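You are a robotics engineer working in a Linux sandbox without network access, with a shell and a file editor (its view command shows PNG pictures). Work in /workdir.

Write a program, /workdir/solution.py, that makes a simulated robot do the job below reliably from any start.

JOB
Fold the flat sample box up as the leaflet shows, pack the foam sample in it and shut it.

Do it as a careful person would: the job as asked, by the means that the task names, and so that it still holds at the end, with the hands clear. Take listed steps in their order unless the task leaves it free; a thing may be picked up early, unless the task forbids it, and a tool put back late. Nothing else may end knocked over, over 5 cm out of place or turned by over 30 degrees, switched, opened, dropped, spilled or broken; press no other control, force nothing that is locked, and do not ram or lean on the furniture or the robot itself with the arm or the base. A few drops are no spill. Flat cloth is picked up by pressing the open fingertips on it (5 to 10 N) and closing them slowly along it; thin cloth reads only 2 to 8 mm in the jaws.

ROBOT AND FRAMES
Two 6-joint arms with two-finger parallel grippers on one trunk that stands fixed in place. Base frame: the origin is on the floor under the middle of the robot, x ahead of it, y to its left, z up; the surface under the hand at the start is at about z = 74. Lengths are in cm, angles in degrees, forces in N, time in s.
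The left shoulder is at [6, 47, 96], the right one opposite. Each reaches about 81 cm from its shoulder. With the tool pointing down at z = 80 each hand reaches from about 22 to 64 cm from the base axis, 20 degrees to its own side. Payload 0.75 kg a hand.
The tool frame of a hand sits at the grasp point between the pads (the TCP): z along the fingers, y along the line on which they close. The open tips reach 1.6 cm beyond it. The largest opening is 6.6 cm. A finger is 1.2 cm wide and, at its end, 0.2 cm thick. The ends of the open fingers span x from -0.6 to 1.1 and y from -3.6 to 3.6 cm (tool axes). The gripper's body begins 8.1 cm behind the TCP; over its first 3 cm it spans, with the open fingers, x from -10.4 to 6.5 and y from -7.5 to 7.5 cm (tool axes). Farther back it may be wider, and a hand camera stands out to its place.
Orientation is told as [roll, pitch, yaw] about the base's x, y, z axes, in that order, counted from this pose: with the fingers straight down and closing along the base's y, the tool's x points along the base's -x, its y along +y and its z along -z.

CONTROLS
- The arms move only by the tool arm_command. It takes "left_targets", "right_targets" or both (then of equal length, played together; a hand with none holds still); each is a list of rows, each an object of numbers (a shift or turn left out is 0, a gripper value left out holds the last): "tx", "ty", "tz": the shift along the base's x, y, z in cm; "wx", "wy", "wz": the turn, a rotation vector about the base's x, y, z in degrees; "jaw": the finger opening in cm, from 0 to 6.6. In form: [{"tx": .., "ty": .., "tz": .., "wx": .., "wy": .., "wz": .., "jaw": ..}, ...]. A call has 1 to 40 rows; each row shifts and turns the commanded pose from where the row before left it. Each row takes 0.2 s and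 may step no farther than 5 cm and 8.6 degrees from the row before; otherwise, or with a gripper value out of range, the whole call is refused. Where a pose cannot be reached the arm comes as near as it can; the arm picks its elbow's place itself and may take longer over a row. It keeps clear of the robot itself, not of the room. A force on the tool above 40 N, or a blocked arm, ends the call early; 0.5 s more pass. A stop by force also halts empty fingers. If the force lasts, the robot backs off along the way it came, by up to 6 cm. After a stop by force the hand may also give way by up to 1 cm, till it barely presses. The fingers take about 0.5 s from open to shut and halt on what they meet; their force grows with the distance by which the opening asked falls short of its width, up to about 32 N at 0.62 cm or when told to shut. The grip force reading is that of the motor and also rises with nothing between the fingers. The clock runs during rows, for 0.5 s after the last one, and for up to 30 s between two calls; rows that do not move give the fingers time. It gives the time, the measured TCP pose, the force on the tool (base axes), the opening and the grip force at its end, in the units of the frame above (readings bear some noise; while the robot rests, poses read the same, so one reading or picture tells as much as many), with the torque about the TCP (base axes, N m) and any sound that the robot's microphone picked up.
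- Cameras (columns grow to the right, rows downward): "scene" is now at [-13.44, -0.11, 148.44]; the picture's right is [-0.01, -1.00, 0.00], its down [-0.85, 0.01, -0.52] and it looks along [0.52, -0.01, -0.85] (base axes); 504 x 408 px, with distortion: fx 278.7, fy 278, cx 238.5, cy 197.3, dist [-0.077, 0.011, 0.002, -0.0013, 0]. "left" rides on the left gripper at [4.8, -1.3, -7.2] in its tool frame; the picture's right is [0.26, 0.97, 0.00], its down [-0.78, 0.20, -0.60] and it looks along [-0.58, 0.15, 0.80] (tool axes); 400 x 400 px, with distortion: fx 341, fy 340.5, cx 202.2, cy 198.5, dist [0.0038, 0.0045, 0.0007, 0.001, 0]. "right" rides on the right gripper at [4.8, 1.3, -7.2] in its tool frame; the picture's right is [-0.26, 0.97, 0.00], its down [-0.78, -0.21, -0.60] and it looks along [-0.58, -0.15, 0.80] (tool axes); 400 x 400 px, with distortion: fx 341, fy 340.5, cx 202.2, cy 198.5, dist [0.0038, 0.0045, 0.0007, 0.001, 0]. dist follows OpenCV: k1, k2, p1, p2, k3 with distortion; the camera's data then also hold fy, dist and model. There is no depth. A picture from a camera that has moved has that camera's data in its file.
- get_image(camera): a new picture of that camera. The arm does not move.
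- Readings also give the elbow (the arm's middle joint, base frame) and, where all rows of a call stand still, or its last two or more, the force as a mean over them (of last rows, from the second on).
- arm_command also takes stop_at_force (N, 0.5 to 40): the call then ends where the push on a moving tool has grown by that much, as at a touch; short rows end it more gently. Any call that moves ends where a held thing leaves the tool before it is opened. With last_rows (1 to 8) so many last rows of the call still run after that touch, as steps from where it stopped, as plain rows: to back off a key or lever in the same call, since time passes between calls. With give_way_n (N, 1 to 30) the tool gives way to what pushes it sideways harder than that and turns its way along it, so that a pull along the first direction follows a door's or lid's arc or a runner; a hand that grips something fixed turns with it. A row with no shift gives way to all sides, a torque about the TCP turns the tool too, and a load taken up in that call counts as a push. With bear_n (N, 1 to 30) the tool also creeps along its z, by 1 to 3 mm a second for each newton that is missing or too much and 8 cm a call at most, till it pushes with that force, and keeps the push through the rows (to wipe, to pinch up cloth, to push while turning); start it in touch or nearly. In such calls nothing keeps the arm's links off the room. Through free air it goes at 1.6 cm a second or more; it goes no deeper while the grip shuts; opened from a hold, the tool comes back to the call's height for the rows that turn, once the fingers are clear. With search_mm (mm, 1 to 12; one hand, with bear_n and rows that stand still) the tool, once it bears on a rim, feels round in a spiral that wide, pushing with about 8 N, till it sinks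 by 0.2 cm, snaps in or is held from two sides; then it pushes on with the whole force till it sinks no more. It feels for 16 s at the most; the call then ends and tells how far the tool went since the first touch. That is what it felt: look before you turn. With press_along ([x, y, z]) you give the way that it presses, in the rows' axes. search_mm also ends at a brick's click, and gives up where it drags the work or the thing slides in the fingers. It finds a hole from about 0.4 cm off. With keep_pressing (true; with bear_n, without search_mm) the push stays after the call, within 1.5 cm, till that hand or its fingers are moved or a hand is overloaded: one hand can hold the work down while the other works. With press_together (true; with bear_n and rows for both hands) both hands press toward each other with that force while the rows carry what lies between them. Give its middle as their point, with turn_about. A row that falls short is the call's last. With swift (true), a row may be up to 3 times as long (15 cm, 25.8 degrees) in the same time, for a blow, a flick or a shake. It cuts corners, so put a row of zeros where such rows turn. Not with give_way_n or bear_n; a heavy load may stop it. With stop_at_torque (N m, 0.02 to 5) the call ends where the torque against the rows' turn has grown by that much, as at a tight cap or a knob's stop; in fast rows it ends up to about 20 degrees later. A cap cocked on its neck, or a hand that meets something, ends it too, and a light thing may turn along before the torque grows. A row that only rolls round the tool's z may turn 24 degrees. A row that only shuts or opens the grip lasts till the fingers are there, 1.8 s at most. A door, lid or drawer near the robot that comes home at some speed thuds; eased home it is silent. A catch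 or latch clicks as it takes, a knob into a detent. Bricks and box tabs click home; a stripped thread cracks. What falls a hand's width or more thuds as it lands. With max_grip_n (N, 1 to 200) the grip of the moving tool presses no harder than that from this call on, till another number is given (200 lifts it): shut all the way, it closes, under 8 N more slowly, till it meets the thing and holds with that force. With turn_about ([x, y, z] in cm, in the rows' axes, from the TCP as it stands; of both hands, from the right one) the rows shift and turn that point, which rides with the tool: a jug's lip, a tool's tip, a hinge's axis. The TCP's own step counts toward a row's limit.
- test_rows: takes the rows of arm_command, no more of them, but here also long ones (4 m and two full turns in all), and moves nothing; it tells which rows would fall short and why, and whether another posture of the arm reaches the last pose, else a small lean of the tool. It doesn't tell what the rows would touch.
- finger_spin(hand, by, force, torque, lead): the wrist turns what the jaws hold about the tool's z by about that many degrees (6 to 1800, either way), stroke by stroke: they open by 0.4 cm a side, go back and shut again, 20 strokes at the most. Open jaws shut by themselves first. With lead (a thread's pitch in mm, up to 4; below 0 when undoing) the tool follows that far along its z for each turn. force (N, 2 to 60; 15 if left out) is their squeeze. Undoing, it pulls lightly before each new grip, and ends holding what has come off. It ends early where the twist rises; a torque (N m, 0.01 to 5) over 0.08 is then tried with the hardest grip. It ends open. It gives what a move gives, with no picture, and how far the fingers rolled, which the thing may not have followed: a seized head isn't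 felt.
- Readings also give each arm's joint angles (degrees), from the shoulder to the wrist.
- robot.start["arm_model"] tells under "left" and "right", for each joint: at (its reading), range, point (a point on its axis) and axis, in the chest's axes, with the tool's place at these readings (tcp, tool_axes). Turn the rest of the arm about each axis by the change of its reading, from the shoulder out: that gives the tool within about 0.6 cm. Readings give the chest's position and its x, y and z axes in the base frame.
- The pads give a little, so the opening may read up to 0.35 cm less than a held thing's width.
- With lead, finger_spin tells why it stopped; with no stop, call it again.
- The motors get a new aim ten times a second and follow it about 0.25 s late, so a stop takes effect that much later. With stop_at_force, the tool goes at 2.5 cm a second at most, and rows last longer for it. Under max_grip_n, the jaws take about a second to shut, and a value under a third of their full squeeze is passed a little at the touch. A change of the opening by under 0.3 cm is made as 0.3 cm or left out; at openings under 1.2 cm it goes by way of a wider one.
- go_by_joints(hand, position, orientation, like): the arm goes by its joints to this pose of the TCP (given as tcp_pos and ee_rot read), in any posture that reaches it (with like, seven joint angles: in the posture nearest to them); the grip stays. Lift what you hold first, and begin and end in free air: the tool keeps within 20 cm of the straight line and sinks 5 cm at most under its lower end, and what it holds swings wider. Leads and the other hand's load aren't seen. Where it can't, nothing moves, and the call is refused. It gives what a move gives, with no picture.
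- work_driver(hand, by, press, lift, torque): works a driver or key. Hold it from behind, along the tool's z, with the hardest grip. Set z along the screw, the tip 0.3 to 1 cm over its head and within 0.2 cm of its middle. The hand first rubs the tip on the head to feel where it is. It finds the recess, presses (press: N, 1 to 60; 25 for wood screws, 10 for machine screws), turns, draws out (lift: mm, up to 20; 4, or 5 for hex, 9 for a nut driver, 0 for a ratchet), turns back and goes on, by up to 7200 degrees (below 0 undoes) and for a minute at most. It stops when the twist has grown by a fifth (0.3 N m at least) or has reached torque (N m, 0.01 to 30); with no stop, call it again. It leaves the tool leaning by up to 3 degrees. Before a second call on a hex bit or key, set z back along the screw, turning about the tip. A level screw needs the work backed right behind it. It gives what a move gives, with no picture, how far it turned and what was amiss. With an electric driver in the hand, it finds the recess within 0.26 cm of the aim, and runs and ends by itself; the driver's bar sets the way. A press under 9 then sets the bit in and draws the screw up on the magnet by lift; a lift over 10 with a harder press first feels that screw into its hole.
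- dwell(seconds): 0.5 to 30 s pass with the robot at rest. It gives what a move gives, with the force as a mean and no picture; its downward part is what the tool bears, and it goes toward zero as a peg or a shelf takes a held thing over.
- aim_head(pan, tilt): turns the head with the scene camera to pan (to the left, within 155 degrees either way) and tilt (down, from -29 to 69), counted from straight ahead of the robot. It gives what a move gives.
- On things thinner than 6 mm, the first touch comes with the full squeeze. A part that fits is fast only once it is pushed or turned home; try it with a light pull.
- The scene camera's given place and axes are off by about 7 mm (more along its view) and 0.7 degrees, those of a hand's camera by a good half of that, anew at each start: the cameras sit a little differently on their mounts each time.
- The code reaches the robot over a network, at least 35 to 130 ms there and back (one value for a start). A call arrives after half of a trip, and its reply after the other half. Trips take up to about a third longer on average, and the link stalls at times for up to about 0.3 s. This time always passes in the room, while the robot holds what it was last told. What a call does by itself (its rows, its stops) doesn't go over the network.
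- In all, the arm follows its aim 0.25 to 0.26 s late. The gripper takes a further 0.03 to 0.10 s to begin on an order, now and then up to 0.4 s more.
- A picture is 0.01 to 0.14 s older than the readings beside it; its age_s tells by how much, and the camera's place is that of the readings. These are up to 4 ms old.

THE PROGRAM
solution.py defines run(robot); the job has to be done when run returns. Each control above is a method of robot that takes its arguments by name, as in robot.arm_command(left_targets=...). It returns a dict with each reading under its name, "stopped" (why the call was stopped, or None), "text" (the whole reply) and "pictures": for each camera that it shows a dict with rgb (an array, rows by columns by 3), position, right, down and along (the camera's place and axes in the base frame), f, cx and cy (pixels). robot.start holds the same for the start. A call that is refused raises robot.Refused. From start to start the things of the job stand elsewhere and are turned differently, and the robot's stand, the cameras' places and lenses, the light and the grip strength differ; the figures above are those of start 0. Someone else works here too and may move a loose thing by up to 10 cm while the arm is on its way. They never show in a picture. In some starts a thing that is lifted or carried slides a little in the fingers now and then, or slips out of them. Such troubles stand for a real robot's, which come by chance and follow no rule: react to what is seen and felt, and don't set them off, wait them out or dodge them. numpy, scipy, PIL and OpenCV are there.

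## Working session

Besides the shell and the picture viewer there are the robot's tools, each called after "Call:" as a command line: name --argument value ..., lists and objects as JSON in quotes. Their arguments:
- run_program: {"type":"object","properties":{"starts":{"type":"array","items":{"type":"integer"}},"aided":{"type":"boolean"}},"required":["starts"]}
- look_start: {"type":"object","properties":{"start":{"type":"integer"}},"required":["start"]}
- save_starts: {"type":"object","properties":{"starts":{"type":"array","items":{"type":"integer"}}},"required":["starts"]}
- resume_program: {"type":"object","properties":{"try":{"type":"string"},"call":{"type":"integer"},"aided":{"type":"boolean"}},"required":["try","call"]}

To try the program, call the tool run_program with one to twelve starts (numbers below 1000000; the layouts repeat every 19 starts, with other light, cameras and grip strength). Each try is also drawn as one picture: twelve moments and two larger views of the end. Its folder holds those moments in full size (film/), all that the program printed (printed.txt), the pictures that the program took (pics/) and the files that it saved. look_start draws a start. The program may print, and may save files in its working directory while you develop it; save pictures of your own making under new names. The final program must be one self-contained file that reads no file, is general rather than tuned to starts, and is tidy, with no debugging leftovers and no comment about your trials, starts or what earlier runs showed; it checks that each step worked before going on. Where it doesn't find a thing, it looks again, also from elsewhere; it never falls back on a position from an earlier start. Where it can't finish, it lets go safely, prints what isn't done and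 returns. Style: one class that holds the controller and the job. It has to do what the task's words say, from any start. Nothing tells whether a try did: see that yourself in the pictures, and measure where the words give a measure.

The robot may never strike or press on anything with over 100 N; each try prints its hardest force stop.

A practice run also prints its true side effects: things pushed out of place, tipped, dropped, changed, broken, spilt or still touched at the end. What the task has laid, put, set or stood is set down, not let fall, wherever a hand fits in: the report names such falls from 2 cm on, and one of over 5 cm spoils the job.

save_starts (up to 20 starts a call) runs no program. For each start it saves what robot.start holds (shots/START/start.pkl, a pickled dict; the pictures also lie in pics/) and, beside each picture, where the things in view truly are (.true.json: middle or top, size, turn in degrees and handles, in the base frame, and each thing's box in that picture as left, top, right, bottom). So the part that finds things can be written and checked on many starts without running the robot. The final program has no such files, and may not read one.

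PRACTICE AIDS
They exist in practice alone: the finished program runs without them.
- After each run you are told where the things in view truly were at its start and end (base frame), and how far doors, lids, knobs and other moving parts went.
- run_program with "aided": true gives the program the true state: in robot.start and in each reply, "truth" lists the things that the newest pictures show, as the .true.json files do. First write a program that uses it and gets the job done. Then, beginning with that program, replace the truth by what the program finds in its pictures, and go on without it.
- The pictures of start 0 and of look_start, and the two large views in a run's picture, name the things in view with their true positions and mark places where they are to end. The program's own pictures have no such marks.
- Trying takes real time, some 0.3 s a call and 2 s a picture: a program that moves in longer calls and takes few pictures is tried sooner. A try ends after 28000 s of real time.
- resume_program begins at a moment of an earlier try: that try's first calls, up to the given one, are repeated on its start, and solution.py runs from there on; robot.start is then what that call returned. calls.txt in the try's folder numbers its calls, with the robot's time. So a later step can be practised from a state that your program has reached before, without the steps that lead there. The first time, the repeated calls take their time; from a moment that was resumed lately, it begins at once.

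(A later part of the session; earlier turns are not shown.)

Call:
run_program --starts '[4,11,13,18]' --aided true

```text
start 4: the program ran to its end; ended at 598 s after 270 calls; force stops 0; side effects: none; picture: runs/065_start4/film.png
truly, at the start (base frame, cm): flat sample box middle [36.2, 4.1, 74.1], turned 10.0 degrees; foam sample middle [36.8, -24.4, 75.7], turned 47.0 degrees; flat sample box inside top [36.2, 4.3, 74.2], turned 10.0 degrees; flat sample box inner wall middle [39.2, -12.8, 74.1], turned to -0.0 degrees (shut 90.0, open 0.0); flat sample box left front ear middle [26.2, -9.5, 74.1], turned to -0.0 degrees (shut 90.0, open 0.0); flat sample box wall top middle [38.7, -10.0, 74.1], turned to -0.0 degrees (shut 90.0, open 0.0); flat sample box front wall middle [38.2, -7.3, 74.1], turned to -0.0 degrees (shut 90.0, open 0.0); flat sample box back wall middle [34.1, 15.5, 74.1], turned to -0.0 degrees (shut 90.0, open 0.0); flat sample box left back ear middle [22.2, 13.3, 74.1], turned to 0.0 degrees (shut 90.0, open 0.0); flat sample box lid middle [32.1, 26.5, 74.1], turned to 0.0 degrees (shut 90.0, open 0.0); flat sample box right back ear middle [46.1, 17.6, 74.1], turned to 0.0 degrees (shut 90.0, open 0.0); flat sample box left side middle [24.2, 2.0, 74.1], turned to 0.0 degrees (shut 90.0, open 0.0); flat sample box left lid wing middle [20.9, 24.9, 74.1], turned to 0.0 degrees (shut 90.0, open 0.0); flat sample box right side middle [48.2, 6.3, 74.1], turned to 0.0 degrees (shut 90.0, open 0.0); flat sample box right front ear middle [50.2, -5.2, 74.1], turned to -0.0 degrees (shut 90.0, open 0.0); flat sample box right lid wing middle [43.2, 28.9, 74.1], turned to 0.0 degrees (shut 90.0, open 0.0)
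truly, at the end (base frame, cm): flat sample box middle [38.4, -1.8, 74.1], turned 36.0 degrees; foam sample middle [36.0, -40.8, 75.7], turned 1.0 degrees; flat sample box inside top [38.3, -1.7, 74.2], turned 36.0 degrees; flat sample box right lid wing middle [34.1, 23.6, 74.1], turned to 0.0 degrees (shut 90.0, open 0.0); flat sample box lid flap middle [18.8, 25.5, 74.1], turned to 0.0 degrees (shut 90.0, open 0.0); flat sample box lid middle [25.1, 16.7, 74.1], turned to -0.1 degrees (shut 90.0, open 0.0); flat sample box left front ear middle [38.0, -13.0, 76.8], turned to 87.0 degrees (shut 90.0, open 0.0); flat sample box inner wall middle [44.8, -10.8, 81.2], turned to 26.5 degrees (shut 90.0, open 0.0); flat sample box wall top middle [45.3, -11.5, 78.6], turned to 29.1 degrees (shut 90.0, open 0.0); flat sample box right back ear middle [38.7, 10.0, 76.9], turned to 75.6 degrees (shut 90.0, open 0.0); flat sample box left side middle [30.4, -7.5, 76.7], turned to 86.9 degrees (shut 90.0, open 0.0); flat sample box front wall middle [44.4, -10.3, 76.3], turned to 55.3 degrees (shut 90.0, open 0.0); flat sample box back wall middle [31.6, 7.6, 74.1], turned to 0.0 degrees (shut 90.0, open 0.0)
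truly, parts that move: flat sample box inner wall turns from 90 (shut) to 0 (open) degrees: -0 at the start, -0 to 50.7 on the way, 26.5 at the end; flat sample box left front ear turns from 90 (shut) to 0 (open) degrees: -0 at the start, -30 to 154.2 on the way, 87 at the end; flat sample box wall top turns from 90 (shut) to 0 (open) degrees: -0 at the start, -0 to 46.7 on the way, 29.1 at the end; flat sample box front wall turns from 90 (shut) to 0 (open) degrees: -0 at the start, -0.2 to 98.3 on the way, 55.3 at the end; flat sample box back wall turns from 90 (shut) to 0 (open) degrees: -0 at the start, -1 to 0.4 on the way, 0 at the end; flat sample box left back ear turns from 90 (shut) to 0 (open) degrees: 0 at the start, -29.9 to 157.9 on the way, 88.8 at the end; flat sample box lid turns from 90 (shut) to 0 (open) degrees: 0 at the start, -0.2 to 0.2 on the way, -0.1 at the end; flat sample box right back ear turns from 90 (shut) to 0 (open) degrees: 0 at the start, -15.3 to 155.4 on the way, 75.6 at the end
While folding the front wall: the inner wall did not go down.
While folding the front wall: there is no room to work.

start 11: the program ran to its end; ended at 244 s after 102 calls; force stops 0; side effects: none; picture: runs/065_start11/film.png
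truly, at the start (base frame, cm): flat sample box middle [45.9, 21.3, 74.1], turned 2.0 degrees; foam sample middle [44.0, -7.1, 75.7], turned -152.0 degrees; flat sample box inside top [45.9, 21.4, 74.2], turned 2.0 degrees; flat sample box left side middle [33.7, 20.8, 74.1], turned to 0.0 degrees (shut 90.0, open 0.0); flat sample box left back ear middle [33.2, 32.3, 74.1], turned to 0.0 degrees (shut 90.0, open 0.0); flat sample box left front ear middle [34.2, 9.2, 74.1], turned to -0.0 degrees (shut 90.0, open 0.0); flat sample box back wall middle [45.4, 32.9, 74.1], turned to -0.0 degrees (shut 90.0, open 0.0); flat sample box inner wall middle [46.6, 4.1, 74.1], turned to -0.0 degrees (shut 90.0, open 0.0); flat sample box wall top middle [46.5, 6.9, 74.1], turned to -0.0 degrees (shut 90.0, open 0.0); flat sample box left lid wing middle [33.6, 44.0, 74.1], turned to 0.0 degrees (shut 90.0, open 0.0); flat sample box front wall middle [46.4, 9.8, 74.1], turned to -0.0 degrees (shut 90.0, open 0.0); flat sample box lid middle [44.9, 44.1, 74.1], turned to 0.0 degrees (shut 90.0, open 0.0); flat sample box right side middle [58.1, 21.9, 74.1], turned to 0.0 degrees (shut 90.0, open 0.0); flat sample box right back ear middle [57.6, 33.3, 74.1], turned to 0.0 degrees (shut 90.0, open 0.0); flat sample box right front ear middle [58.6, 10.2, 74.1], turned to -0.0 degrees (shut 90.0, open 0.0)
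truly, at the end (base frame, cm): flat sample box middle [37.7, 7.4, 74.1], turned 1.0 degrees; foam sample middle [58.4, -25.9, 75.7], turned 179.0 degrees; flat sample box inside top [37.7, 7.5, 74.2], turned 1.0 degrees; flat sample box lid flap middle [37.2, 40.9, 74.1], turned to 0.0 degrees (shut 90.0, open 0.0); flat sample box left lid wing middle [26.0, 30.3, 74.1], turned to 0.2 degrees (shut 90.0, open 0.0); flat sample box lid middle [37.3, 30.1, 74.1], turned to -0.0 degrees (shut 90.0, open 0.0); flat sample box right lid wing middle [48.7, 30.7, 74.1], turned to 0.1 degrees (shut 90.0, open 0.0); flat sample box left back ear middle [25.4, 18.7, 74.1], turned to 0.5 degrees (shut 90.0, open 0.0); flat sample box back wall middle [37.5, 18.9, 74.1], turned to 0.0 degrees (shut 90.0, open 0.0); yellow t-shirt middle [40.9, -68.9, 77.5], its own corners (two of the hem, then the upper outer ends) [[33.0, -68.4, 74.2], [40.6, -66.5, 74.1], [42.7, -78.8, 74.1], [34.9, -61.7, 74.3]], the middle of its top edge [50.2, -74.1, 74.2], 18% lying open; flat sample box right back ear middle [49.7, 19.0, 74.1], turned to 0.2 degrees (shut 90.0, open 0.0); flat sample box inner wall middle [38.0, -9.9, 74.1], turned to -0.0 degrees (shut 90.0, open 0.0); flat sample box left side middle [25.5, 7.2, 74.1], turned to 0.4 degrees (shut 90.0, open 0.0)
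truly, parts that move: flat sample box left side turns from 90 (shut) to 0 (open) degrees: 0 at the start, 0 to 0.4 on the way, 0.4 at the end; flat sample box left back ear turns from 90 (shut) to 0 (open) degrees: 0 at the start, 0 to 0.5 on the way, 0.5 at the end; flat sample box left front ear turns from 90 (shut) to 0 (open) degrees: -0 at the start, -0 to -0 on the way, 0 at the end; flat sample box back wall turns from 90 (shut) to 0 (open) degrees: -0 at the start, -0 to 0.1 on the way, 0 at the end; flat sample box inner wall turns from 90 (shut) to 0 (open) degrees: -0 at the start, -0 to -0 on the way, -0 at the end; flat sample box wall top turns from 90 (shut) to 0 (open) degrees: -0 at the start, -0 to -0 on the way, 0 at the end; flat sample box left lid wing turns from 90 (shut) to 0 (open) degrees: 0 at the start, 0 to 0.2 on the way, 0.2 at the end; flat sample box front wall turns from 90 (shut) to 0 (open) degrees: -0 at the start, -0 to 0.1 on the way, 0.1 at the end
While raising the sides: the box does not look as it should.
While raising the sides: the box does not look as it should.

start 13: the program ran to its end; ended at 415 s after 277 calls; force stops 4, the hardest at 40 N; side effects: none; picture: runs/065_start13/film.png
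truly, at the start (base frame, cm): flat sample box middle [40.2, 16.4, 74.1], turned -3.0 degrees; foam sample middle [46.0, -15.2, 75.7], turned 17.0 degrees; flat sample box inside top [40.2, 16.5, 74.2], turned -3.0 degrees; flat sample box inner wall middle [39.5, -0.8, 74.1], turned to -0.0 degrees (shut 90.0, open 0.0); flat sample box wall top middle [39.6, 2.0, 74.1], turned to -0.0 degrees (shut 90.0, open 0.0); flat sample box front wall middle [39.7, 4.8, 74.1], turned to -0.0 degrees (shut 90.0, open 0.0); flat sample box left front ear middle [27.5, 5.3, 74.1], turned to -0.0 degrees (shut 90.0, open 0.0); flat sample box back wall middle [40.8, 27.9, 74.1], turned to -0.0 degrees (shut 90.0, open 0.0); flat sample box lid middle [41.3, 39.1, 74.1], turned to 0.0 degrees (shut 90.0, open 0.0); flat sample box right back ear middle [52.9, 27.3, 74.1], turned to 0.0 degrees (shut 90.0, open 0.0); flat sample box right lid wing middle [52.6, 39.0, 74.1], turned to 0.0 degrees (shut 90.0, open 0.0); flat sample box right front ear middle [51.9, 4.2, 74.1], turned to -0.0 degrees (shut 90.0, open 0.0); flat sample box left back ear middle [28.6, 28.4, 74.1], turned to 0.0 degrees (shut 90.0, open 0.0); flat sample box left lid wing middle [30.0, 40.0, 74.1], turned to 0.0 degrees (shut 90.0, open 0.0); flat sample box lid flap middle [41.8, 49.9, 74.1], turned to 0.0 degrees (shut 90.0, open 0.0); flat sample box right side middle [52.4, 15.8, 74.1], turned to 0.0 degrees (shut 90.0, open 0.0)
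truly, at the end (base frame, cm): flat sample box middle [50.9, 14.1, 74.1], turned -2.0 degrees; foam sample middle [46.0, -15.2, 75.7], turned 17.0 degrees; flat sample box inside top [50.9, 14.2, 74.2], turned -2.0 degrees; flat sample box left lid wing middle [40.5, 37.7, 74.1], turned to 0.2 degrees (shut 90.0, open 0.0); flat sample box left back ear middle [39.2, 26.1, 74.2], turned to 0.1 degrees (shut 90.0, open 0.0); flat sample box lid middle [51.8, 36.9, 74.1], turned to 0.2 degrees (shut 90.0, open 0.0); flat sample box lid flap middle [52.2, 47.7, 74.1], turned to 0.4 degrees (shut 90.0, open 0.0); flat sample box back wall middle [51.3, 25.7, 74.1], turned to -0.4 degrees (shut 90.0, open 0.0); flat sample box left side middle [38.7, 14.6, 74.1], turned to 0.4 degrees (shut 90.0, open 0.0); flat sample box right lid wing middle [63.1, 36.8, 74.1], turned to 0.3 degrees (shut 90.0, open 0.0)
truly, parts that move: flat sample box inner wall turns from 90 (shut) to 0 (open) degrees: -0 at the start, -0 to 1.4 on the way, 1.2 at the end; flat sample box wall top turns from 90 (shut) to 0 (open) degrees: -0 at the start, -0 to 1.7 on the way, 1.1 at the end; flat sample box front wall turns from 90 (shut) to 0 (open) degrees: -0 at the start, -0.1 to 7.7 on the way, 0.6 at the end; flat sample box left front ear turns from 90 (shut) to 0 (open) degrees: -0 at the start, -0 to 7.3 on the way, 0.8 at the end; flat sample box back wall turns from 90 (shut) to 0 (open) degrees: -0 at the start, -3.2 to -0 on the way, -0.4 at the end; flat sample box lid turns from 90 (shut) to 0 (open) degrees: 0 at the start, -1.7 to 0.5 on the way, 0.2 at the end; flat sample box right back ear turns from 90 (shut) to 0 (open) degrees: 0 at the start, -14.1 to 0.1 on the way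, -0.6 at the end; flat sample box right lid wing turns from 90 (shut) to 0 (open) degrees: 0 at the start, 0 to 0.4 on the way, 0.3 at the end
While raising the sides: the near side wall does not come up.
While raising the sides: the jaws missed the foam.

start 18: the program ran to its end; ended at 1070 s after 714 calls; force stops 0; side effects: none; picture: runs/065_start18/film.png
truly, at the start (base frame, cm): flat sample box middle [46.6, 9.0, 74.1], turned 2.0 degrees; foam sample middle [50.0, -20.4, 75.7], turned 99.0 degrees; flat sample box inside top [46.6, 9.1, 74.2], turned 2.0 degrees; flat sample box left side middle [34.4, 8.6, 74.1], turned to 0.0 degrees (shut 90.0, open 0.0); flat sample box inner wall middle [47.1, -8.2, 74.1], turned to -0.0 degrees (shut 90.0, open 0.0); flat sample box left back ear middle [34.1, 20.1, 74.1], turned to 0.0 degrees (shut 90.0, open 0.0); flat sample box left front ear middle [34.8, -3.0, 74.1], turned to -0.0 degrees (shut 90.0, open 0.0); flat sample box wall top middle [47.0, -5.4, 74.1], turned to -0.0 degrees (shut 90.0, open 0.0); flat sample box front wall middle [46.9, -2.6, 74.1], turned to -0.0 degrees (shut 90.0, open 0.0); flat sample box back wall middle [46.3, 20.6, 74.1], turned to -0.0 degrees (shut 90.0, open 0.0); flat sample box left lid wing middle [34.6, 31.8, 74.1], turned to 0.0 degrees (shut 90.0, open 0.0); flat sample box lid middle [46.0, 31.8, 74.1], turned to 0.0 degrees (shut 90.0, open 0.0); flat sample box right side middle [58.8, 9.3, 74.1], turned to 0.0 degrees (shut 90.0, open 0.0); flat sample box right front ear middle [59.1, -2.3, 74.1], turned to -0.0 degrees (shut 90.0, open 0.0); flat sample box right back ear middle [58.4, 20.8, 74.1], turned to 0.0 degrees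 (shut 90.0, open 0.0); flat sample box right lid wing middle [57.3, 32.4, 74.1], turned to 0.0 degrees (shut 90.0, open 0.0)
truly, at the end (base frame, cm): flat sample box middle [37.3, -0.4, 74.1], turned 1.0 degrees; foam sample middle [56.0, -31.9, 75.7], turned 90.0 degrees; flat sample box inside top [37.3, -0.2, 74.2], turned 1.0 degrees; flat sample box lid flap middle [36.6, 33.2, 74.1], turned to 0.2 degrees (shut 90.0, open 0.0); flat sample box left lid wing middle [25.5, 22.5, 74.1], turned to 0.0 degrees (shut 90.0, open 0.0); flat sample box lid middle [36.8, 22.4, 74.1], turned to 0.0 degrees (shut 90.0, open 0.0); flat sample box inner wall middle [37.7, -17.6, 74.1], turned to -0.1 degrees (shut 90.0, open 0.0); flat sample box right lid wing middle [48.1, 23.0, 74.1], turned to 0.0 degrees (shut 90.0, open 0.0); flat sample box wall top middle [37.7, -14.8, 74.1], turned to 0.1 degrees (shut 90.0, open 0.0); flat sample box front wall middle [37.6, -11.9, 74.1], turned to 0.0 degrees (shut 90.0, open 0.0); flat sample box back wall middle [37.1, 11.2, 74.1], turned to -0.0 degrees (shut 90.0, open 0.0); flat sample box right front ear middle [44.5, -9.4, 76.9], turned to 80.3 degrees (shut 90.0, open 0.0); flat sample box right back ear middle [44.3, 9.1, 76.9], turned to 77.0 degrees (shut 90.0, open 0.0)
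truly, parts that move: flat sample box left side turns from 90 (shut) to 0 (open) degrees: 0 at the start, 0 to 150.2 on the way, 85.4 at the end; flat sample box inner wall turns from 90 (shut) to 0 (open) degrees: -0 at the start, -0.1 to -0 on the way, -0.1 at the end; flat sample box left back ear turns from 90 (shut) to 0 (open) degrees: 0 at the start, -22.1 to 156.4 on the way, 88.2 at the end; flat sample box left front ear turns from 90 (shut) to 0 (open) degrees: -0 at the start, -21.7 to 156.3 on the way, 80.5 at the end; flat sample box wall top turns from 90 (shut) to 0 (open) degrees: -0 at the start, -0 to 0.6 on the way, 0.1 at the end; flat sample box front wall turns from 90 (shut) to 0 (open) degrees: -0 at the start, -0.1 to 6.2 on the way, 0 at the end; flat sample box back wall turns from 90 (shut) to 0 (open) degrees: -0 at the start, -3.1 to 0.3 on the way, -0 at the end; flat sample box left lid wing turns from 90 (shut) to 0 (open) degrees: 0 at the start, 0 to 0.1 on the way, 0 at the end
While raising the sides: the foam is not where it was.
While folding the front wall: the inner wall does not come up.
While folding the front wall: the inner wall does not come up.
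```

```bash
cd /workdir; cat > o.sh <<'E'
#!/bin/bash
# o.sh [run glob] [grep -v pattern]
n=${1:-$(ls /workdir/runs | tail -1 | cut -c1-3)}
for r in /workdir/runs/$n*; do echo "--- $r"; cat $r/out.txt | sed 's/  */ /g; s/\[ /[/g; s/ \]/]/g; s/\. / /g; s/\.\]/]/g; s/STOPPED the force on the//' | cut -c1-170 | grep -vE "${2:-^$}"; done; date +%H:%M
E
./o.sh 065_start11; ./o.sh 065_start13; ./o.sh 065_start4
```

```text
--- /workdir/runs/065_start11
== get_ready call 0 t=0 cpu=1
 #6 look 272/5 [45.5 21.4 2.7] err[-0.4 -0 0.2]
 #24 look 272/4 [45.9 21.3 2.4] err[-0 -0.1 -0]
 #25 look 272/5 [45.9 21.3 2.4] err[-0 -0.1 -0]
 #41 look 272/5 [46 21.4 2.6] err[0.1 0 0.2]
 sightings [7, 7] cost 23 [-0.7 0.2 -0.5 2.2 0.8 -1.8] [1.1 0.2 -0.4 -2.8 -0.3 -0.4] table [56.5 26 0.5] leaflet [65.5 22 2.5]
== raise_sides call 41 t=104 cpu=19
 #42 look 272/5 [46 21.4 2.6] err[0.1 0 0.2] fs=1(0) ns=-1(0)
 carry foam [44 -7.2 28.5]
 #61 look 272/5 [46 21.4 2.6] err[0.1 0 0.2]
 to [58.3 -25.8 -0]
 drag to [36.2 6.8 2.6]
 #63 look 249/10 [46 21.4 2.6] err[0.1 0 0.2]
 #71 look 188/45 [37.8 7.4 1.1]
 arranged ('far side', 'left', 4.5, 5) 5s
 #73 look 171/50 [37.8 7.4 1.1] err[0.2 0 0]
 #81 look 161/61 [37.8 7.4 1.1] err[0.2 0 0.2]
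 #82 look 161/62 [37.8 7.4 1.1] err[0.2 0 0.2]
 LET GO <run_path>.Stuck: the box does not look as it should
== raise_sides2 call 87 t=206 cpu=26
 #88 look 189/50 [37.8 7.4 1] fs=1(0) ns=2(0)
 arranged ('far side', 'left', 4.5, 5) 0s
 #90 look 169/54 [37.8 7.4 1] err[0.2 0 -0.1]
 #96 look 163/88 [37.9 7.5 1.1] err[0.2 0.1 0.1]
 #97 look 163/88 [37.9 7.6 1.1] err[0.2 0.1 -0]
 LET GO <run_path>.Stuck: the box does not look as it should
== raise_sides3 call 102 t=244 cpu=28
end 102 243.7 cpu=28
#102 final [37.7 7.4 0.8] 
00:48
--- /workdir/runs/065_start13
== get_ready call 0 t=0 cpu=1
 #6 look 272/3 [40 15.9 -3.5] err[-0.3 -0.5 -0.8]
 foam [45.1 -15.8 -164.2] true [46 -15.2 17]
 #23 look 272/4 [39.8 15.7 -3.6] err[-0.5 -0.8 -0.9]
 #24 look 272/3 [39.8 15.7 -3.6] err[-0.5 -0.8 -0.8]
 foam [44.9 -16 -164.2] true [46 -15.2 17]
 #41 look 273/4 [40.3 16.2 -2.8] err[-0 -0.3 -0.1]
 sightings [7, 7] cost 24 [-1.6 -0 0.1 5 -0.2 -0.3] [0.8 0.3 0.1 -3.1 0.4 -1] table [53 16 0.5] leaflet [60.5 12 -1.5]
== raise_sides call 41 t=116 cpu=19
 #42 look 272/3 [40.3 16.2 -2.8] err[0 -0.3 -0] fs=1(0) ns=-1(0)
 arranged ('near side', 'left', 4.5, 12) 0s
 #44 look 255/5 [40.3 16.1 -2.8] err[0 -0.3 0]
 #52 look 211/0 [40.3 16.2 -2.8] err[-0 -0.3 -0.2]
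 #62 look 226/2 [40.8 16.3 -4] err[-0 -0.3 -0.1] ns=-1(0)
 #66 STOPPED stopped in row 1 (left hand): the force on the tool passed its limit at 40 N (the readings are from after the stop); the commanded pose is now the mea
 #69 look 229/1 [40.8 16.3 -4.1] err[0 -0.3 -0] ns=-1(0)
 #79 look 220/3 [41.7 16.3 -4] err[-0 -0.3 -0.2] ns=-0(0)
 #84 STOPPED stopped in row 6 (left hand): the force on the tool passed its limit at 40 N (the readings are from after the stop); the commanded pose is now the mea
 #87 look 225/1 [41.7 16.3 -4] err[-0 -0.3 -0.1] ns=-1(0)
 #97 look 219/2 [43.1 16.3 -3.7] err[-0 -0.3 -0.1] ns=-1(-0)
 #103 STOPPED stopped in row 1 (left hand): the force on the tool passed its limit at 40 N (the readings are from after the stop); the commanded pose is now the mea
 #106 look 226/2 [43.1 16.3 -3.7] err[-0 -0.3 -0.2] ns=-1(-0)
 #116 look 217/5 [43.8 16.3 -3.8] err[-0.1 -0.3 -0.3] ns=1(-0)
 #125 look 167/6 [45.3 16.2 -3.4] err[-0.1 -0.3 -0.3] ns=0(-0)
 #135 look 177/8 [46.1 16.2 -3.1] err[-0.1 -0.3 -0.3] ns=1(1)
 #145 look 173/11 [47.3 16.3 -3.3] err[-0 -0.3 -0] ns=-0(0)
 #155 look 175/12 [47.9 15.4 -6.7] err[-0 -0.3 -0.3] ns=1(1)
 #165 look 166/19 [48.8 15.3 -7.5] err[-0.1 -0.4 -0.2] ns=1(1)
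 #175 look 185/8 [49.3 14.8 -8.2] err[-0 -0.3 -0.2] ns=0(1)
 #185 look 182/3 [49.6 14.6 -8.4] err[-0 -0.3 -0.1] ns=0(0)
 #194 look 179/3 [49.7 14.5 -7.9] err[-0 -0.3 -0.1] ns=-0(0)
 #203 look 180/3 [49.8 14.3 -7.4] err[-0.1 -0.3 -0.3] ns=-0(-0)
 #213 look 174/3 [50.1 13.9 -5.9] err[-0.1 -0.3 -0.1] ns=1(1)
 #223 look 163/4 [50.2 14.1 -3.9] err[-0.1 -0.3 -0.2] ns=1(1)
 #233 look 151/9 [50.7 14 -3.1] err[-0 -0.3 0] ns=-0(1)
 #237 STOPPED stopped in row 1 (left hand): the force on the tool passed its limit at 40 N (the readings are from after the stop); the commanded pose is now the mea
 #240 look 153/3 [50.9 13.9 -2.4] err[-0 -0.3 -0.1] ns=-2(0)
 LET GO <run_path>.Stuck: the near side wall does not come up
== raise_sides2 call 244 t=357 cpu=35
 #245 look 223/7 [50.9 13.9 -2.4] err[-0 -0.4 -0.4] fs=-2(0) ns=-2(0)
 carry foam [45.8 -15.5 -163.5]
 #265 look 223/11 [50.9 13.9 -2.4] err[-0 -0.4 -0.4]
 to [45.8 -15.5 -163.5]
 carry foam [45.8 -15.5 -163.5]
 LET GO <run_path>.Stuck: the jaws missed the foam
== raise_sides3 call 277 t=414 cpu=39
end 277 414.5 cpu=39
#277 final [50.9 14.3 -2] top=1 inner=1 ffe=1 nfe=1
00:48
--- /workdir/runs/065_start4
== get_ready call 0 t=0 cpu=1
 #6 look 194/5 [35.6 5 10.4]
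 #23 look 196/5 [36 4.2 10.1]
 #24 look 195/6 [36 4.2 10.1]
 #41 look 195/5 [35.6 4.2 9.5] err[-0.5 -0.1 -0.8]
 sightings [7, 7] cost 38 [-0.1 -0.3 0.5 1.7 -0.3 0.4] [-1.3 -0.3 0.1 2.4 3.6 2.3] table [52.5 6 -1] leaflet [60.5 5.5 -4]
== raise_sides call 41 t=106 cpu=20
 #42 look 194/5 [35.7 4.2 9.5] err[-0.5 -0.1 -0.8] fs=1(0) ns=-1(0)
 arranged ('far side', 'left', 4.5, 5) 0s
 #44 look 172/7 [35.7 4.2 9.5] err[-0.5 -0.1 -0.7]
 #51 look 170/7 [35.8 4.4 9.5] err[-0.5 -0.1 -0.7]
 #61 look 165/10 [35.6 4.6 10.8] err[-0.5 -0 -0.6] fs=7(7)
 #69 look 156/11 [35.3 4.7 11.8] err[-0.5 -0.1 -0.8] fs=20(19)
 #74 look 229/12 [35.2 4.7 11.7] err[-0.6 -0.1 -1] fs=82(84)
 #78 look 292/6 [35.2 4.6 11.5] fs=81(84) ns=4(0)
 drag to [41.2 1.8 5]
 #80 look 274/13 [35.2 4.6 11.6] err[-0.7 -0.1 -0.9]
 #88 look 376/5 [41.1 1.7 5] err[-0.8 -0.1 -0.8]
 arranged ('near side', 'right', -4.5, 5) 3s
 #90 look 328/7 [41.1 1.7 5] err[-0.8 -0.1 -0.9]
 #96 look 227/22 [41.1 1.7 4.9] err[-0.8 -0.1 -0.9]
 #105 look 256/19 [41.3 1.6 5.2] err[-0.8 -0.1 -0.8] ns=2(0)
 #114 look 249/22 [41.4 1.6 5.4] err[-0.7 -0.1 -0.9] ns=11(11)
 #119 look 282/19 [41.4 1.6 5.5] err[-0.7 -0.1 -0.7] ns=85(86) nfe=0(-12) nbe=0(-12)
 #123 look 426/4 [41.3 1.7 5.4] err[-0.7 -0.1 -0.7] fs=82(84) ns=86(86) nfe=0(-12) nbe=0(-12)
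== fold_ears call 123 t=264 cpu=31
 #124 look 432/2 [41.4 1.7 5.5] err[-0.7 -0.1 -0.6] ffe=1(-2) fbe=3(-2) nfe=-10(-12) nbe=-12(-12)
 arranged ('near front ear', 3) 0s
 #126 look 374/4 [41.4 1.7 5.5] err[-0.7 -0.1 -0.6]
 #131 look 370/19 [41.4 1.7 5.5] err[-0.7 -0.1 -0.5]
 #141 look 447/1 [41.4 1.7 5.6] err[-0.6 -0.1 -0.8] ffe=1(-2) fbe=2(-2) nfe=88(87) nbe=-11(-12)
 arranged ('near back ear', 3) 0s
 #143 look 402/6 [41.5 1.7 5.6] err[-0.6 -0.2 -0.7]
 #149 look 373/4 [41.5 1.9 5.6] err[-0.6 -0.1 -0.7]
 #156 look 304/5 [41.4 2.2 5.6] err[-0.6 -0.1 -0.8]
 #166 look 444/2 [41.4 2.2 5.8] err[-0.6 -0.1 -0.6] ffe=1(-2) fbe=88(88) nfe=88(78) nbe=94(89)
 carry foam [36 -24.8 -135.8]
 #185 look 444/2 [41.4 2.2 5.8] err[-0.6 -0.1 -0.6] nfe=88(78)
 foam [34.9 -40.7 -179.6] true [36 -40.8 1]
 to [34.9 -40.7 -179.6]
 drag to [36.2 0.5 2]
 #188 look 429/6 [41.4 2.2 5.9] err[-0.6 -0.1 -0.6] nfe=88(78)
 #198 look 436/2 [36.2 0.4 1.6] err[-0.6 -0.1 -0.9] nfe=88(78)
 foam [34.9 -40.8 180] true [36 -40.8 1]
 arranged ('far front ear', 3) 3s
 #200 look 382/8 [36.2 0.4 1.7] err[-0.6 -0.1 -0.8] nfe=88(78)
 #206 look 359/26 [36.3 0.4 1.8] err[-0.6 -0.1 -0.6] nfe=88(78)
 #217 look 404/3 [36 0.5 2.4] err[-0.6 -0 -0.8] ffe=87(88) fbe=78(76) nfe=97(78) nbe=89(89)
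 foam [34.9 -40.8 180] true [36 -40.8 1]
== fold_front call 217 t=483 cpu=43
 #218 look 403/4 [36 0.5 2.4] err[-0.6 -0 -0.8] front=2(-0) inner=-1(0) nfe=97(78)
 foam [34.9 -40.7 -179.6] true [36 -40.8 1]
 arranged front 0s
 #220 look 350/4 [36 0.5 2.4] err[-0.6 -0 -0.9] nfe=97(78)
 #227 look 330/29 [36 0.5 2.5] err[-0.7 -0.1 -0.8] nfe=97(78)
 #236 look 324/37 [36.1 0.5 3] err[-0.6 -0.1 -0.6] inner=31(22) nfe=97(78)
 #242 look 339/43 [36.1 0.5 2.9] err[-0.7 -0 -0.8] front=44(43) inner=10(13) nfe=97(87)
 LET GO <run_path>.Stuck: the inner wall did not go down
== fold_front2 call 258 t=575 cpu=47
 #259 look 421/29 [35.9 1.6 3] err[-0.6 -0 -0.8] front=55(56) top=8(29) inner=54(26) nfe=97(87)
 foam [34.9 -40.7 -179.6] true [36 -40.8 1]
 drag to [37.5 -2 35]
 #261 look 387/32 [36 1.6 3] err[-0.6 -0 -0.8] top=8(29) inner=54(26) nfe=97(87)
 #270 look 420/7 [37.5 -1.8 34.6] err[-0.9 -0.1 -1.1] top=8(29) inner=54(26) nfe=97(87)
 foam [34.9 -40.7 180] true [36 -40.8 1]
 LET GO <run_path>.Stuck: there is no room to work
== fold_front3 call 270 t=598 cpu=49
end 270 597.5 cpu=49
#270 final [38.3 -1.7 35.7] front=55 top=29 inner=26 fs=84 ffe=88 fbe=76 ns=87 nfe=87 nbe=89
00:48
```

```bash
cd /workdir; t(){ sed 's/  */ /g; s/\[ /[/g; s/ \]/]/g; s/\. / /g; s/\.\]/]/g; s/<[a-z_]*:[0-9]*//' ; }; awk -F'[# ]' '$2>=45 && $2<=116' runs/065_start13/trace.txt | t | cut -c1-120; grep -E "^(5[5-9]|6[4-6]|8[2-4]) " -A8 runs/065_start13/texts.txt | grep -E "^[0-9]+ arm|left_force" | paste - - | cut -c1-150
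```

```text
#45 hold:1099 r:[-0.2 -12 1.5] miss[0.2 -0.1 -0.1] j6.6 [40.3 16.5 -2.8] 
#46 settle:358 r:[0 -11.8 1.4] miss[-0 -0.2 0] j6.6 [40.3 16.5 -2.8] 
#47 settle:358 r:[0.1 -12 1.3] miss[-0.1 0 0.1] j6.6 [40.3 16.5 -2.8] 
#48 settle:358 r:[-0.1 -12.1 1.2] miss[0.1 0.1 0.2] j6.6 [40.3 16.5 -2.8] 
#49 hold:1102 r:[0.1 -11.8 0.6] miss[-0.1 -0.2 -0.2] j6.6 [40.3 16.5 -2.8] 
#50 hold:1104 r:[0.1 -11.8 0.4] miss[-0.1 -0.2 0.1] j6.6 [40.3 16.5 -2.8] 
#51 travel:442 l:[-12.5 4.3 7] miss[0.2 0.1 0.4] j6.6 [40.3 16.5 -2.6] 
#53 pry:1137 l:[-12.7 3.3 0.9] miss[0.2 -0.1 0.1] j6.6 [40.3 16.5 -2.5] 
#54 settle:358 l:[-12.6 3.4 0.9] miss[0 -0.1 0.1] j6.6 [40.3 16.5 -2.5] 
#55 settle:358 l:[-12.6 3 1.3] miss[0 0.2 -0.3] j6.6 [40.3 16.6 -2.6] 
#56 settle:358 l:[-12.3 3.3 1] miss[-0.2 0 -0] j6.6 [40.3 16.6 -2.6] 
#57 pry:1141 l:[-11.9 3.3 0.3] miss[1.1 -0.1 0.1] j6.6 [40.3 16.6 -2.6] 
#58 pry:1144 l:[-11.8 3.3 0.3] miss[1 -0.1 -0.2] j6.6 [40.4 16.5 -2.9] 
#59 pry:1146 l:[-10 3.2 3.6] miss[0.2 0 -0.2] j6.6 [40.8 16.6 -3.9] ffe=1 nfe=1
#60 pry:1149 l:[-12.3 3.1 3.6] miss[-0.2 0.2 -0.1] j6.6 [40.8 16.6 -3.9] ffe=1 nfe=1
#63 pry:1137 l:[-12.7 4.5 0.7] miss[0.1 -0.2 0.3] j6.6 [40.8 16.6 -3.9] ffe=1 nfe=1
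#64 settle:358 l:[-12.6 4.3 1] miss[0 -0 -0] j6.6 [40.8 16.6 -3.9] ffe=1 nfe=1
#65 pry:1141 l:[-11.9 4.2 0.2] miss[1.4 -0 0.1] j6.6 [40.8 16.6 -3.9] ffe=1 nfe=1
#66 pry:1144 l:[-11.9 4.2 0.2] miss[1.4 -0 -0.1] j6.6 [40.8 16.6 -3.9] ffe=1 nfe=1
#67 pry:1149 l:[-12.5 4.2 3.4] miss[-0.1 0.1 -0] j6.6 [40.8 16.6 -4] ffe=1 nfe=1
#70 pry:1137 l:[-12.7 3.8 0.8] miss[0.3 -0.3 0.3] j6.6 [40.8 16.6 -3.9] ffe=1 nfe=1
#71 settle:358 l:[-12.2 3.3 1.4] miss[-0.1 0.2 -0.2] j6.6 [40.8 16.6 -3.9] ffe=1 nfe=1
#72 settle:358 l:[-12.3 3.3 1.1] miss[-0 0.2 0] j6.6 [40.8 16.6 -3.9] ffe=1 nfe=1
#73 settle:358 l:[-12.4 3.6 1.3] miss[0.1 -0.1 -0.1] j6.6 [40.8 16.6 -3.9] ffe=1 nfe=1
#74 pry:1141 l:[-11.9 3.6 0.4] miss[1.1 -0.1 0] j6.6 [40.8 16.6 -3.9] ffe=1 nfe=1
#75 pry:1144 l:[-11.6 3.6 0.4] miss[0.8 -0.1 -0.1] j6.6 [40.8 16.6 -3.9] ffe=1 nfe=1
#76 pry:1146 l:[-9.8 3.8 3.8] miss[0 -0.3 -0.2] j6.6 [41.7 16.6 -3.9] ffe=1 nfe=1
#77 pry:1149 l:[-12 3.3 3.7] miss[-0.3 0.2 -0.1] j6.6 [41.7 16.6 -3.9] ffe=1 nfe=1
#80 pry:1137 l:[-12.8 3.9 0.7] miss[0.2 -0.2 0.3] j6.6 [41.7 16.6 -3.9] ffe=1 nfe=1
#81 settle:358 l:[-12.6 3.7 1.3] miss[0 0 -0.3] j6.6 [41.7 16.6 -3.9] ffe=1 nfe=1
#82 settle:358 l:[-12.4 3.5 1.2] miss[-0.2 0.3 -0.2] j6.6 [41.7 16.6 -3.9] ffe=1 nfe=1
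#83 settle:358 l:[-12.7 4 0.8] miss[0.1 -0.2 0.2] j6.6 [41.7 16.6 -3.9] ffe=1 nfe=1
#84 pry:1141 l:[-12.7 4.1 0.2] miss[1.9 -0.4 0.1] j6.6 [41.7 16.6 -3.9] ffe=1 nfe=1
#85 pry:1149 l:[-12.5 3.8 3.7] miss[-0.1 -0.1 -0] j6.6 [41.7 16.6 -3.9] ffe=1 nfe=1
#88 pry:1137 l:[-12.7 2.7 1] miss[0.1 0.1 0.2] j6.6 [41.7 16.6 -3.9] ffe=1 nfe=1
#89 settle:358 l:[-12.5 2.8 1.4] miss[-0.1 -0 -0.2] j6.6 [41.7 16.6 -3.9] ffe=1 nfe=1
#90 settle:358 l:[-12.7 3 0.9] miss[0.1 -0.2 0.3] j6.6 [41.7 16.6 -3.9] ffe=1 nfe=1
#91 settle:358 l:[-12.6 2.8 1.3] miss[-0 -0 -0.1] j6.6 [41.7 16.6 -3.9] ffe=1 nfe=1
#92 pry:1141 l:[-11.1 2.7 0.5] miss[0.6 0 0] j6.6 [42.6 16.6 -3.7] ffe=1 nfe=1
#93 pry:1144 l:[-11 2.7 0.5] miss[0.5 0.1 -0.1] j6.6 [42.8 16.6 -3.7] ffe=1 nfe=1
#94 pry:1146 l:[-9.6 2.8 3.9] miss[0 -0 -0.2] j6.6 [43.2 16.6 -3.6] ffe=1 nfe=1
#95 pry:1149 l:[-12.3 2.6 3.7] miss[-0.2 0.2 -0.1] j6.6 [43.2 16.6 -3.6] ffe=1 nfe=1
#98 pry:1137 l:[-13 3.5 0.8] miss[0.4 -0.2 0.2] j6.6 [43.2 16.6 -3.6] ffe=1 nfe=1
#99 settle:358 l:[-12.4 3.1 0.9] miss[-0.1 0.1 0.1] j6.6 [43.2 16.6 -3.6] ffe=1 nfe=1
#100 settle:358 l:[-12.5 3.2 1.2] miss[-0.1 0.1 -0.1] j6.6 [43.2 16.6 -3.6] ffe=1 nfe=1
#101 settle:358 l:[-12.6 3.3 1.1] miss[0 -0.1 -0.1] j6.6 [43.2 16.6 -3.6] ffe=1 nfe=1
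#102 pry:1141 l:[-12.3 3.5 0.3] miss[1.3 -0.3 0.1] j6.6 [43.2 16.6 -3.6] ffe=1 nfe=1
#103 pry:1144 l:[-12.3 3.5 0.3] miss[1.3 -0.3 -0.1] j6.58 [43.2 16.6 -3.6] ffe=1 nfe=1
#104 pry:1149 l:[-12.5 3.2 3.4] miss[-0.1 0 0] j6.6 [43.2 16.6 -3.6] ffe=1 nfe=1
#107 pry:1137 l:[-12.3 5.6 0.8] miss[-0 -0.1 0.2] j6.6 [43.2 16.6 -3.6] ffe=1 nfe=1
#108 settle:358 l:[-12.3 5.4 1.1] miss[0.1 0.1 -0.2] j6.6 [43.2 16.6 -3.6] ffe=1 nfe=1
#109 settle:358 l:[-12.4 5.6 0.8] miss[0.1 -0.1 0.2] j6.6 [43.2 16.6 -3.6] ffe=1 nfe=1
#110 settle:358 l:[-12.3 5.5 1] miss[-0 -0 -0] j6.6 [43.2 16.6 -3.6] ffe=1 nfe=1
#111 pry:1141 l:[-11.7 5.4 0.2] miss[1.1 -0 0.1] j6.6 [43.2 16.6 -3.6] ffe=1 nfe=1
#112 pry:1144 l:[-11.5 5.4 0.2] miss[1 0 -0.1] j6.6 [43.2 16.6 -3.6] ffe=1 nfe=1
#113 pry:1146 l:[-9.7 5.5 3.4] miss[0.1 -0 0] j6.6 [43.9 16.6 -3.5] ffe=1 nfe=1
#114 pry:1149 l:[-12.1 5.5 3.4] miss[-0.2 0 -0.1] j6.6 [43.9 16.6 -3.5] ffe=1 nfe=1
55 arm_command clock: 140.8	left_force: [-2.0, 2.7, -6.2]
56 arm_command clock: 141.8	left_force: [-0.3, 0.5, 3.6]
57 arm_command clock: 143.6	left_force: [-13.4, 7.8, 7.5]
58 arm_command clock: 144.4	left_force: [-20.5, 12.8, 26.3]
59 arm_command clock: 146.7	left_force: [-1.3, 1.5, -6.7]
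64 arm_command clock: 150.4	left_force: [-0.8, 1.6, -5.8]
65 arm_command clock: 152.4	left_force: [-23.4, 10.5, 20.4]
66 arm_command clock: 153.8	left_force: [-2.0, 2.4, 3.3]
82 arm_command clock: 169.7	left_force: [-1.7, 0.6, 3.8]
83 arm_command clock: 170.5	left_force: [1.2, -1.9, 2.1]
84 arm_command clock: 172.4	left_force: [1.1, -2.2, 7.2]
```

```bash
cd /workdir; t(){ sed 's/  */ /g; s/\[ /[/g; s/ \]/]/g; s/\. / /g; s/\.\]/]/g; s/<[a-z_]*:[0-9]*//' ; }; ./o.sh 065_start18 "foam \[" | awk '/== fold_front2/{exit} 1' | grep -v "inner=" | tail -42;  ./o.sh 065_start18 | grep "inner=" | head -5;  grep "pry" runs/065_start18/trace.txt | grep -v "ns=8.*nbe" -c;  grep "pry" runs/065_start18/trace.txt | grep "ns=8.*nbe" | head -24 | t | sed 's/fs=.*//'
```

```text
 #141 look 199/4 [50.3 8.3 -10.3] err[0 -0.3 -0] ns=-1(0)
 #148 look 186/10 [50.4 8.3 -10.9] err[-0 -0.3 0.1] ns=-1(0)
 #156 look 197/2 [50.6 8.2 -11.6] err[-0 -0.3 0.1] ns=-1(0)
 #165 look 202/2 [51.1 7.9 -13.7] err[-0 -0.3 0] ns=-1(0)
 #175 look 191/5 [51.3 7.8 -14.3] err[0 -0.3 0] ns=10(13)
 #180 look 245/16 [51.3 7.9 -14.3] err[0 -0.3 0.1] ns=84(86)
 #184 look 323/2 [51 7.8 -14.6] err[-0 -0.3 0.2] fs=1(0) ns=85(86)
 drag to [35 3 7]
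 #186 look 270/12 [51 7.8 -14.6] err[-0 -0.3 0.3]
 #196 look 238/46 [34.8 3.1 8.2] err[0.1 -0.3 -0.2]
 arranged ('far side', 'left', 4.5, 5) 2s
 #198 look 219/48 [34.8 3.1 8.2] err[0.1 -0.3 -0]
 #207 look 212/46 [34.8 3.3 8.2] err[0.1 -0.2 -0.1]
 #217 look 210/55 [34.6 3.4 9.4] err[0 -0.2 -0.2] fs=2(0)
 #225 look 201/46 [34.3 3.5 11.1] err[0 -0.3 -0.3] fs=2(0)
 #235 look 200/43 [34.2 3.6 11.8] err[0 -0.2 -0.1] fs=3(1)
 #243 look 198/45 [34 3.6 12.9] err[0 -0.3 -0.2] fs=17(15)
 #248 look 272/42 [33.9 3.6 12.6] err[-0.1 -0.3 -0.3] fs=80(85)
 #252 look 337/34 [34 3.5 12.7] err[-0.1 -0.3 -0.2] fs=80(84) ns=86(86)
== fold_ears call 252 t=425 cpu=43
 #253 look 331/36 [34 3.4 12.7] err[-0.1 -0.3 -0.2] ffe=-6(-8) fbe=-2(-8) nfe=-4(-7) nbe=-5(-7)
 arranged ('far back ear', 3) 0s
 #255 look 299/34 [34 3.4 12.7] err[-0.1 -0.3 -0.2]
 #262 look 276/39 [34 3.6 12.6] err[-0.1 -0.3 -0.3]
 #274 look 317/34 [34.2 3.8 12.5] err[-0.1 -0.3 -0.1] ffe=-6(-8) fbe=87(88) nfe=-4(-7) nbe=-5(-7)
 drag to [36.2 0.5 2]
 #276 look 309/39 [34.2 3.8 12.5] err[-0.1 -0.3 -0.1]
 #286 look 390/11 [36.7 0 2] err[-0.1 -0.2 0]
 arranged ('far front ear', 3) 2s
 #288 look 354/20 [36.8 0 2] err[-0 -0.2 -0]
 #294 look 329/42 [37.1 -0 1.6] err[-0 -0.2 -0.1] fs=80(91) fbe=87(78)
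 #302 look 302/47 [37.3 -0.2 2] err[-0.1 -0.2 0.1] fbe=87(78)
 #314 look 416/17 [37.3 -0.2 1.7] err[-0.1 -0.2 -0.2] ffe=87(87) fbe=79(77) nfe=90(88) nbe=-5(-7)
 arranged ('near back ear', 3) 0s
 #316 look 395/18 [37.3 -0.2 1.7] err[-0.1 -0.2 -0.1]
 #322 look 344/27 [37 -0.3 1.1] err[0 -0.3 -0.2]
 #332 look 415/15 [37 -0.2 1.2] err[-0 -0.3 -0.1] ffe=81(80) fbe=78(77) nfe=84(86) nbe=92(88)
== fold_front call 332 t=618 cpu=55
 arranged front 0s
 #335 look 361/23 [37 -0.2 1.1] err[-0 -0.3 -0.3]
 #340 look 333/51 [37.1 -0.5 1.1] err[-0.1 -0.2 -0.2]
 LET GO <run_path>.Stuck: the inner wall does not come up
 #333 look 408/17 [36.9 -0.2 1] err[-0.1 -0.3 -0.2] front=4(0) inner=-3(-0)
 #347 look 320/56 [37.1 -0.5 1.1] err[-0.1 -0.2 -0.2] inner=-4(-0)
 #355 look 320/55 [37.1 -0.5 1] err[-0.1 -0.2 -0] inner=-4(-0)
 #362 look 313/66 [37.1 -0.5 1] err[-0.1 -0.2 -0] inner=-6(-0)
 #370 look 317/56 [37.2 -0.5 1] err[-0.1 -0.2 -0.1] inner=-5(-0)
78
#208 pry:1137 l:[12.2 3.1 1.1] miss[0.3 0.2 -0] j6.57 [34.8 3.5 8.4] ffe=1 ns=86 nfe=-7 nbe=-7
#209 settle:358 l:[12.3 3.2 0.8] miss[0.2 0.1 0.2] j6.57 [34.8 3.5 8.4] ffe=1 ns=86 nfe=-7 nbe=-7
#210 settle:358 l:[12.6 3.3 0.9] miss[-0.1 -0.1 0.2] j6.57 [34.8 3.6 8.2] ffe=1 ns=86 nfe=-7 nbe=-7
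#211 settle:358 l:[12.6 3.4 1] miss[-0.1 -0.2 0.1] j6.57 [34.8 3.6 8.2] ffe=1 ns=86 nfe=-7 nbe=-7
#212 pry:1141 l:[11.9 3.5 0.3] miss[-1.3 -0.4 0] j6.61 [34.8 3.6 8.4] ffe=1 ns=86 nfe=-7 nbe=-7
#213 pry:1144 l:[11.6 3.8 0.5] miss[-1.1 -0.7 -0.4] j6.61 [34.7 3.7 9.1] 
#214 pry:1146 l:[9.4 3.1 3.5] miss[0.1 0.2 0] j6.57 [34.6 3.7 9.5] ffe=1 ns=86 nfe=-7 nbe=-7
#215 pry:1149 l:[12.6 3.3 3.8] miss[-0 -0 -0.3] j6.57 [34.6 3.7 9.6] ffe=1 ns=86 nfe=-7 nbe=-7
#218 pry:1137 l:[12.7 6.8 0.7] miss[-0.1 -0.1 0.2] j6.57 [34.6 3.7 9.5] ffe=1 ns=86 nfe=-7 nbe=-7
#219 settle:358 l:[12.5 6.8 0.9] miss[0.1 -0 0] j6.57 [34.6 3.7 9.5] ffe=1 ns=86 nfe=-7 nbe=-7
#220 pry:1141 l:[11.6 7 0.2] miss[-1.4 -0.5 0] j6.61 [34.5 3.8 10.4] ffe=1 ns=86 nfe=-7 nbe=-7
#221 pry:1144 l:[11.3 7.3 0.4] miss[-1.1 -0.7 -0.3] j6.61 [34.3 3.8 11] 
#222 pry:1146 l:[9.2 6.6 3.4] miss[0.1 0.1 0] j6.57 [34.3 3.8 11.3] ffe=1 ns=86 nfe=-7 nbe=-7
#223 pry:1149 l:[12.5 6.9 3.7] miss[0.1 -0.1 -0.3] j6.57 [34.3 3.8 11.3] ffe=1 ns=86 nfe=-7 nbe=-7
#226 pry:1137 l:[12.3 3.3 1.1] miss[-0.1 0.2 0.1] j6.57 [34.3 3.8 11.2] ffe=1 ns=86 nfe=-7 nbe=-7
#227 settle:358 l:[12.2 3.6 0.9] miss[0.1 -0.1 0.3] j6.57 [34.3 3.8 11.2] ffe=1 ns=86 nfe=-7 nbe=-7
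#228 settle:358 l:[12.4 3.6 1.2] miss[-0.1 -0.1 -0.1] j6.57 [34.3 3.8 11.2] ffe=1 ns=86 nfe=-7 nbe=-7
#229 settle:358 l:[12.4 3.4 1.5] miss[-0.1 0.1 -0.3] j6.57 [34.3 3.8 11.2] ffe=1 ns=86 nfe=-7 nbe=-7
#230 pry:1141 l:[11.6 3.6 0.5] miss[-1.1 -0.3 0] j6.61 [34.3 3.8 11.2] ffe=1 ns=86 nfe=-7 nbe=-7
#231 pry:1144 l:[11.4 3.8 0.6] miss[-0.8 -0.5 -0.3] j6.61 [34.3 3.8 11.3] 
#232 pry:1146 l:[9.5 3.4 3.5] miss[-0 0.1 0.1] j6.57 [34.2 3.9 11.8] ffe=1 ns=86 nfe=-7 nbe=-7
#233 pry:1149 l:[12.4 3.4 4] miss[-0.1 0.1 -0.4] j6.57 [34.2 3.9 11.8] ffe=1 ns=86 nfe=-7 nbe=-7
#236 pry:1137 l:[12.4 6.4 0.8] miss[0.1 -0.1 0.2] j6.57 [34.2 3.9 11.8] ffe=1 ns=86 nfe=-7 nbe=-7
#237 settle:358 l:[12.5 6.2 1] miss[0 0 0.1] j6.57 [34.2 3.9 11.8] ffe=1 ns=86 nfe=-7 nbe=-7
```

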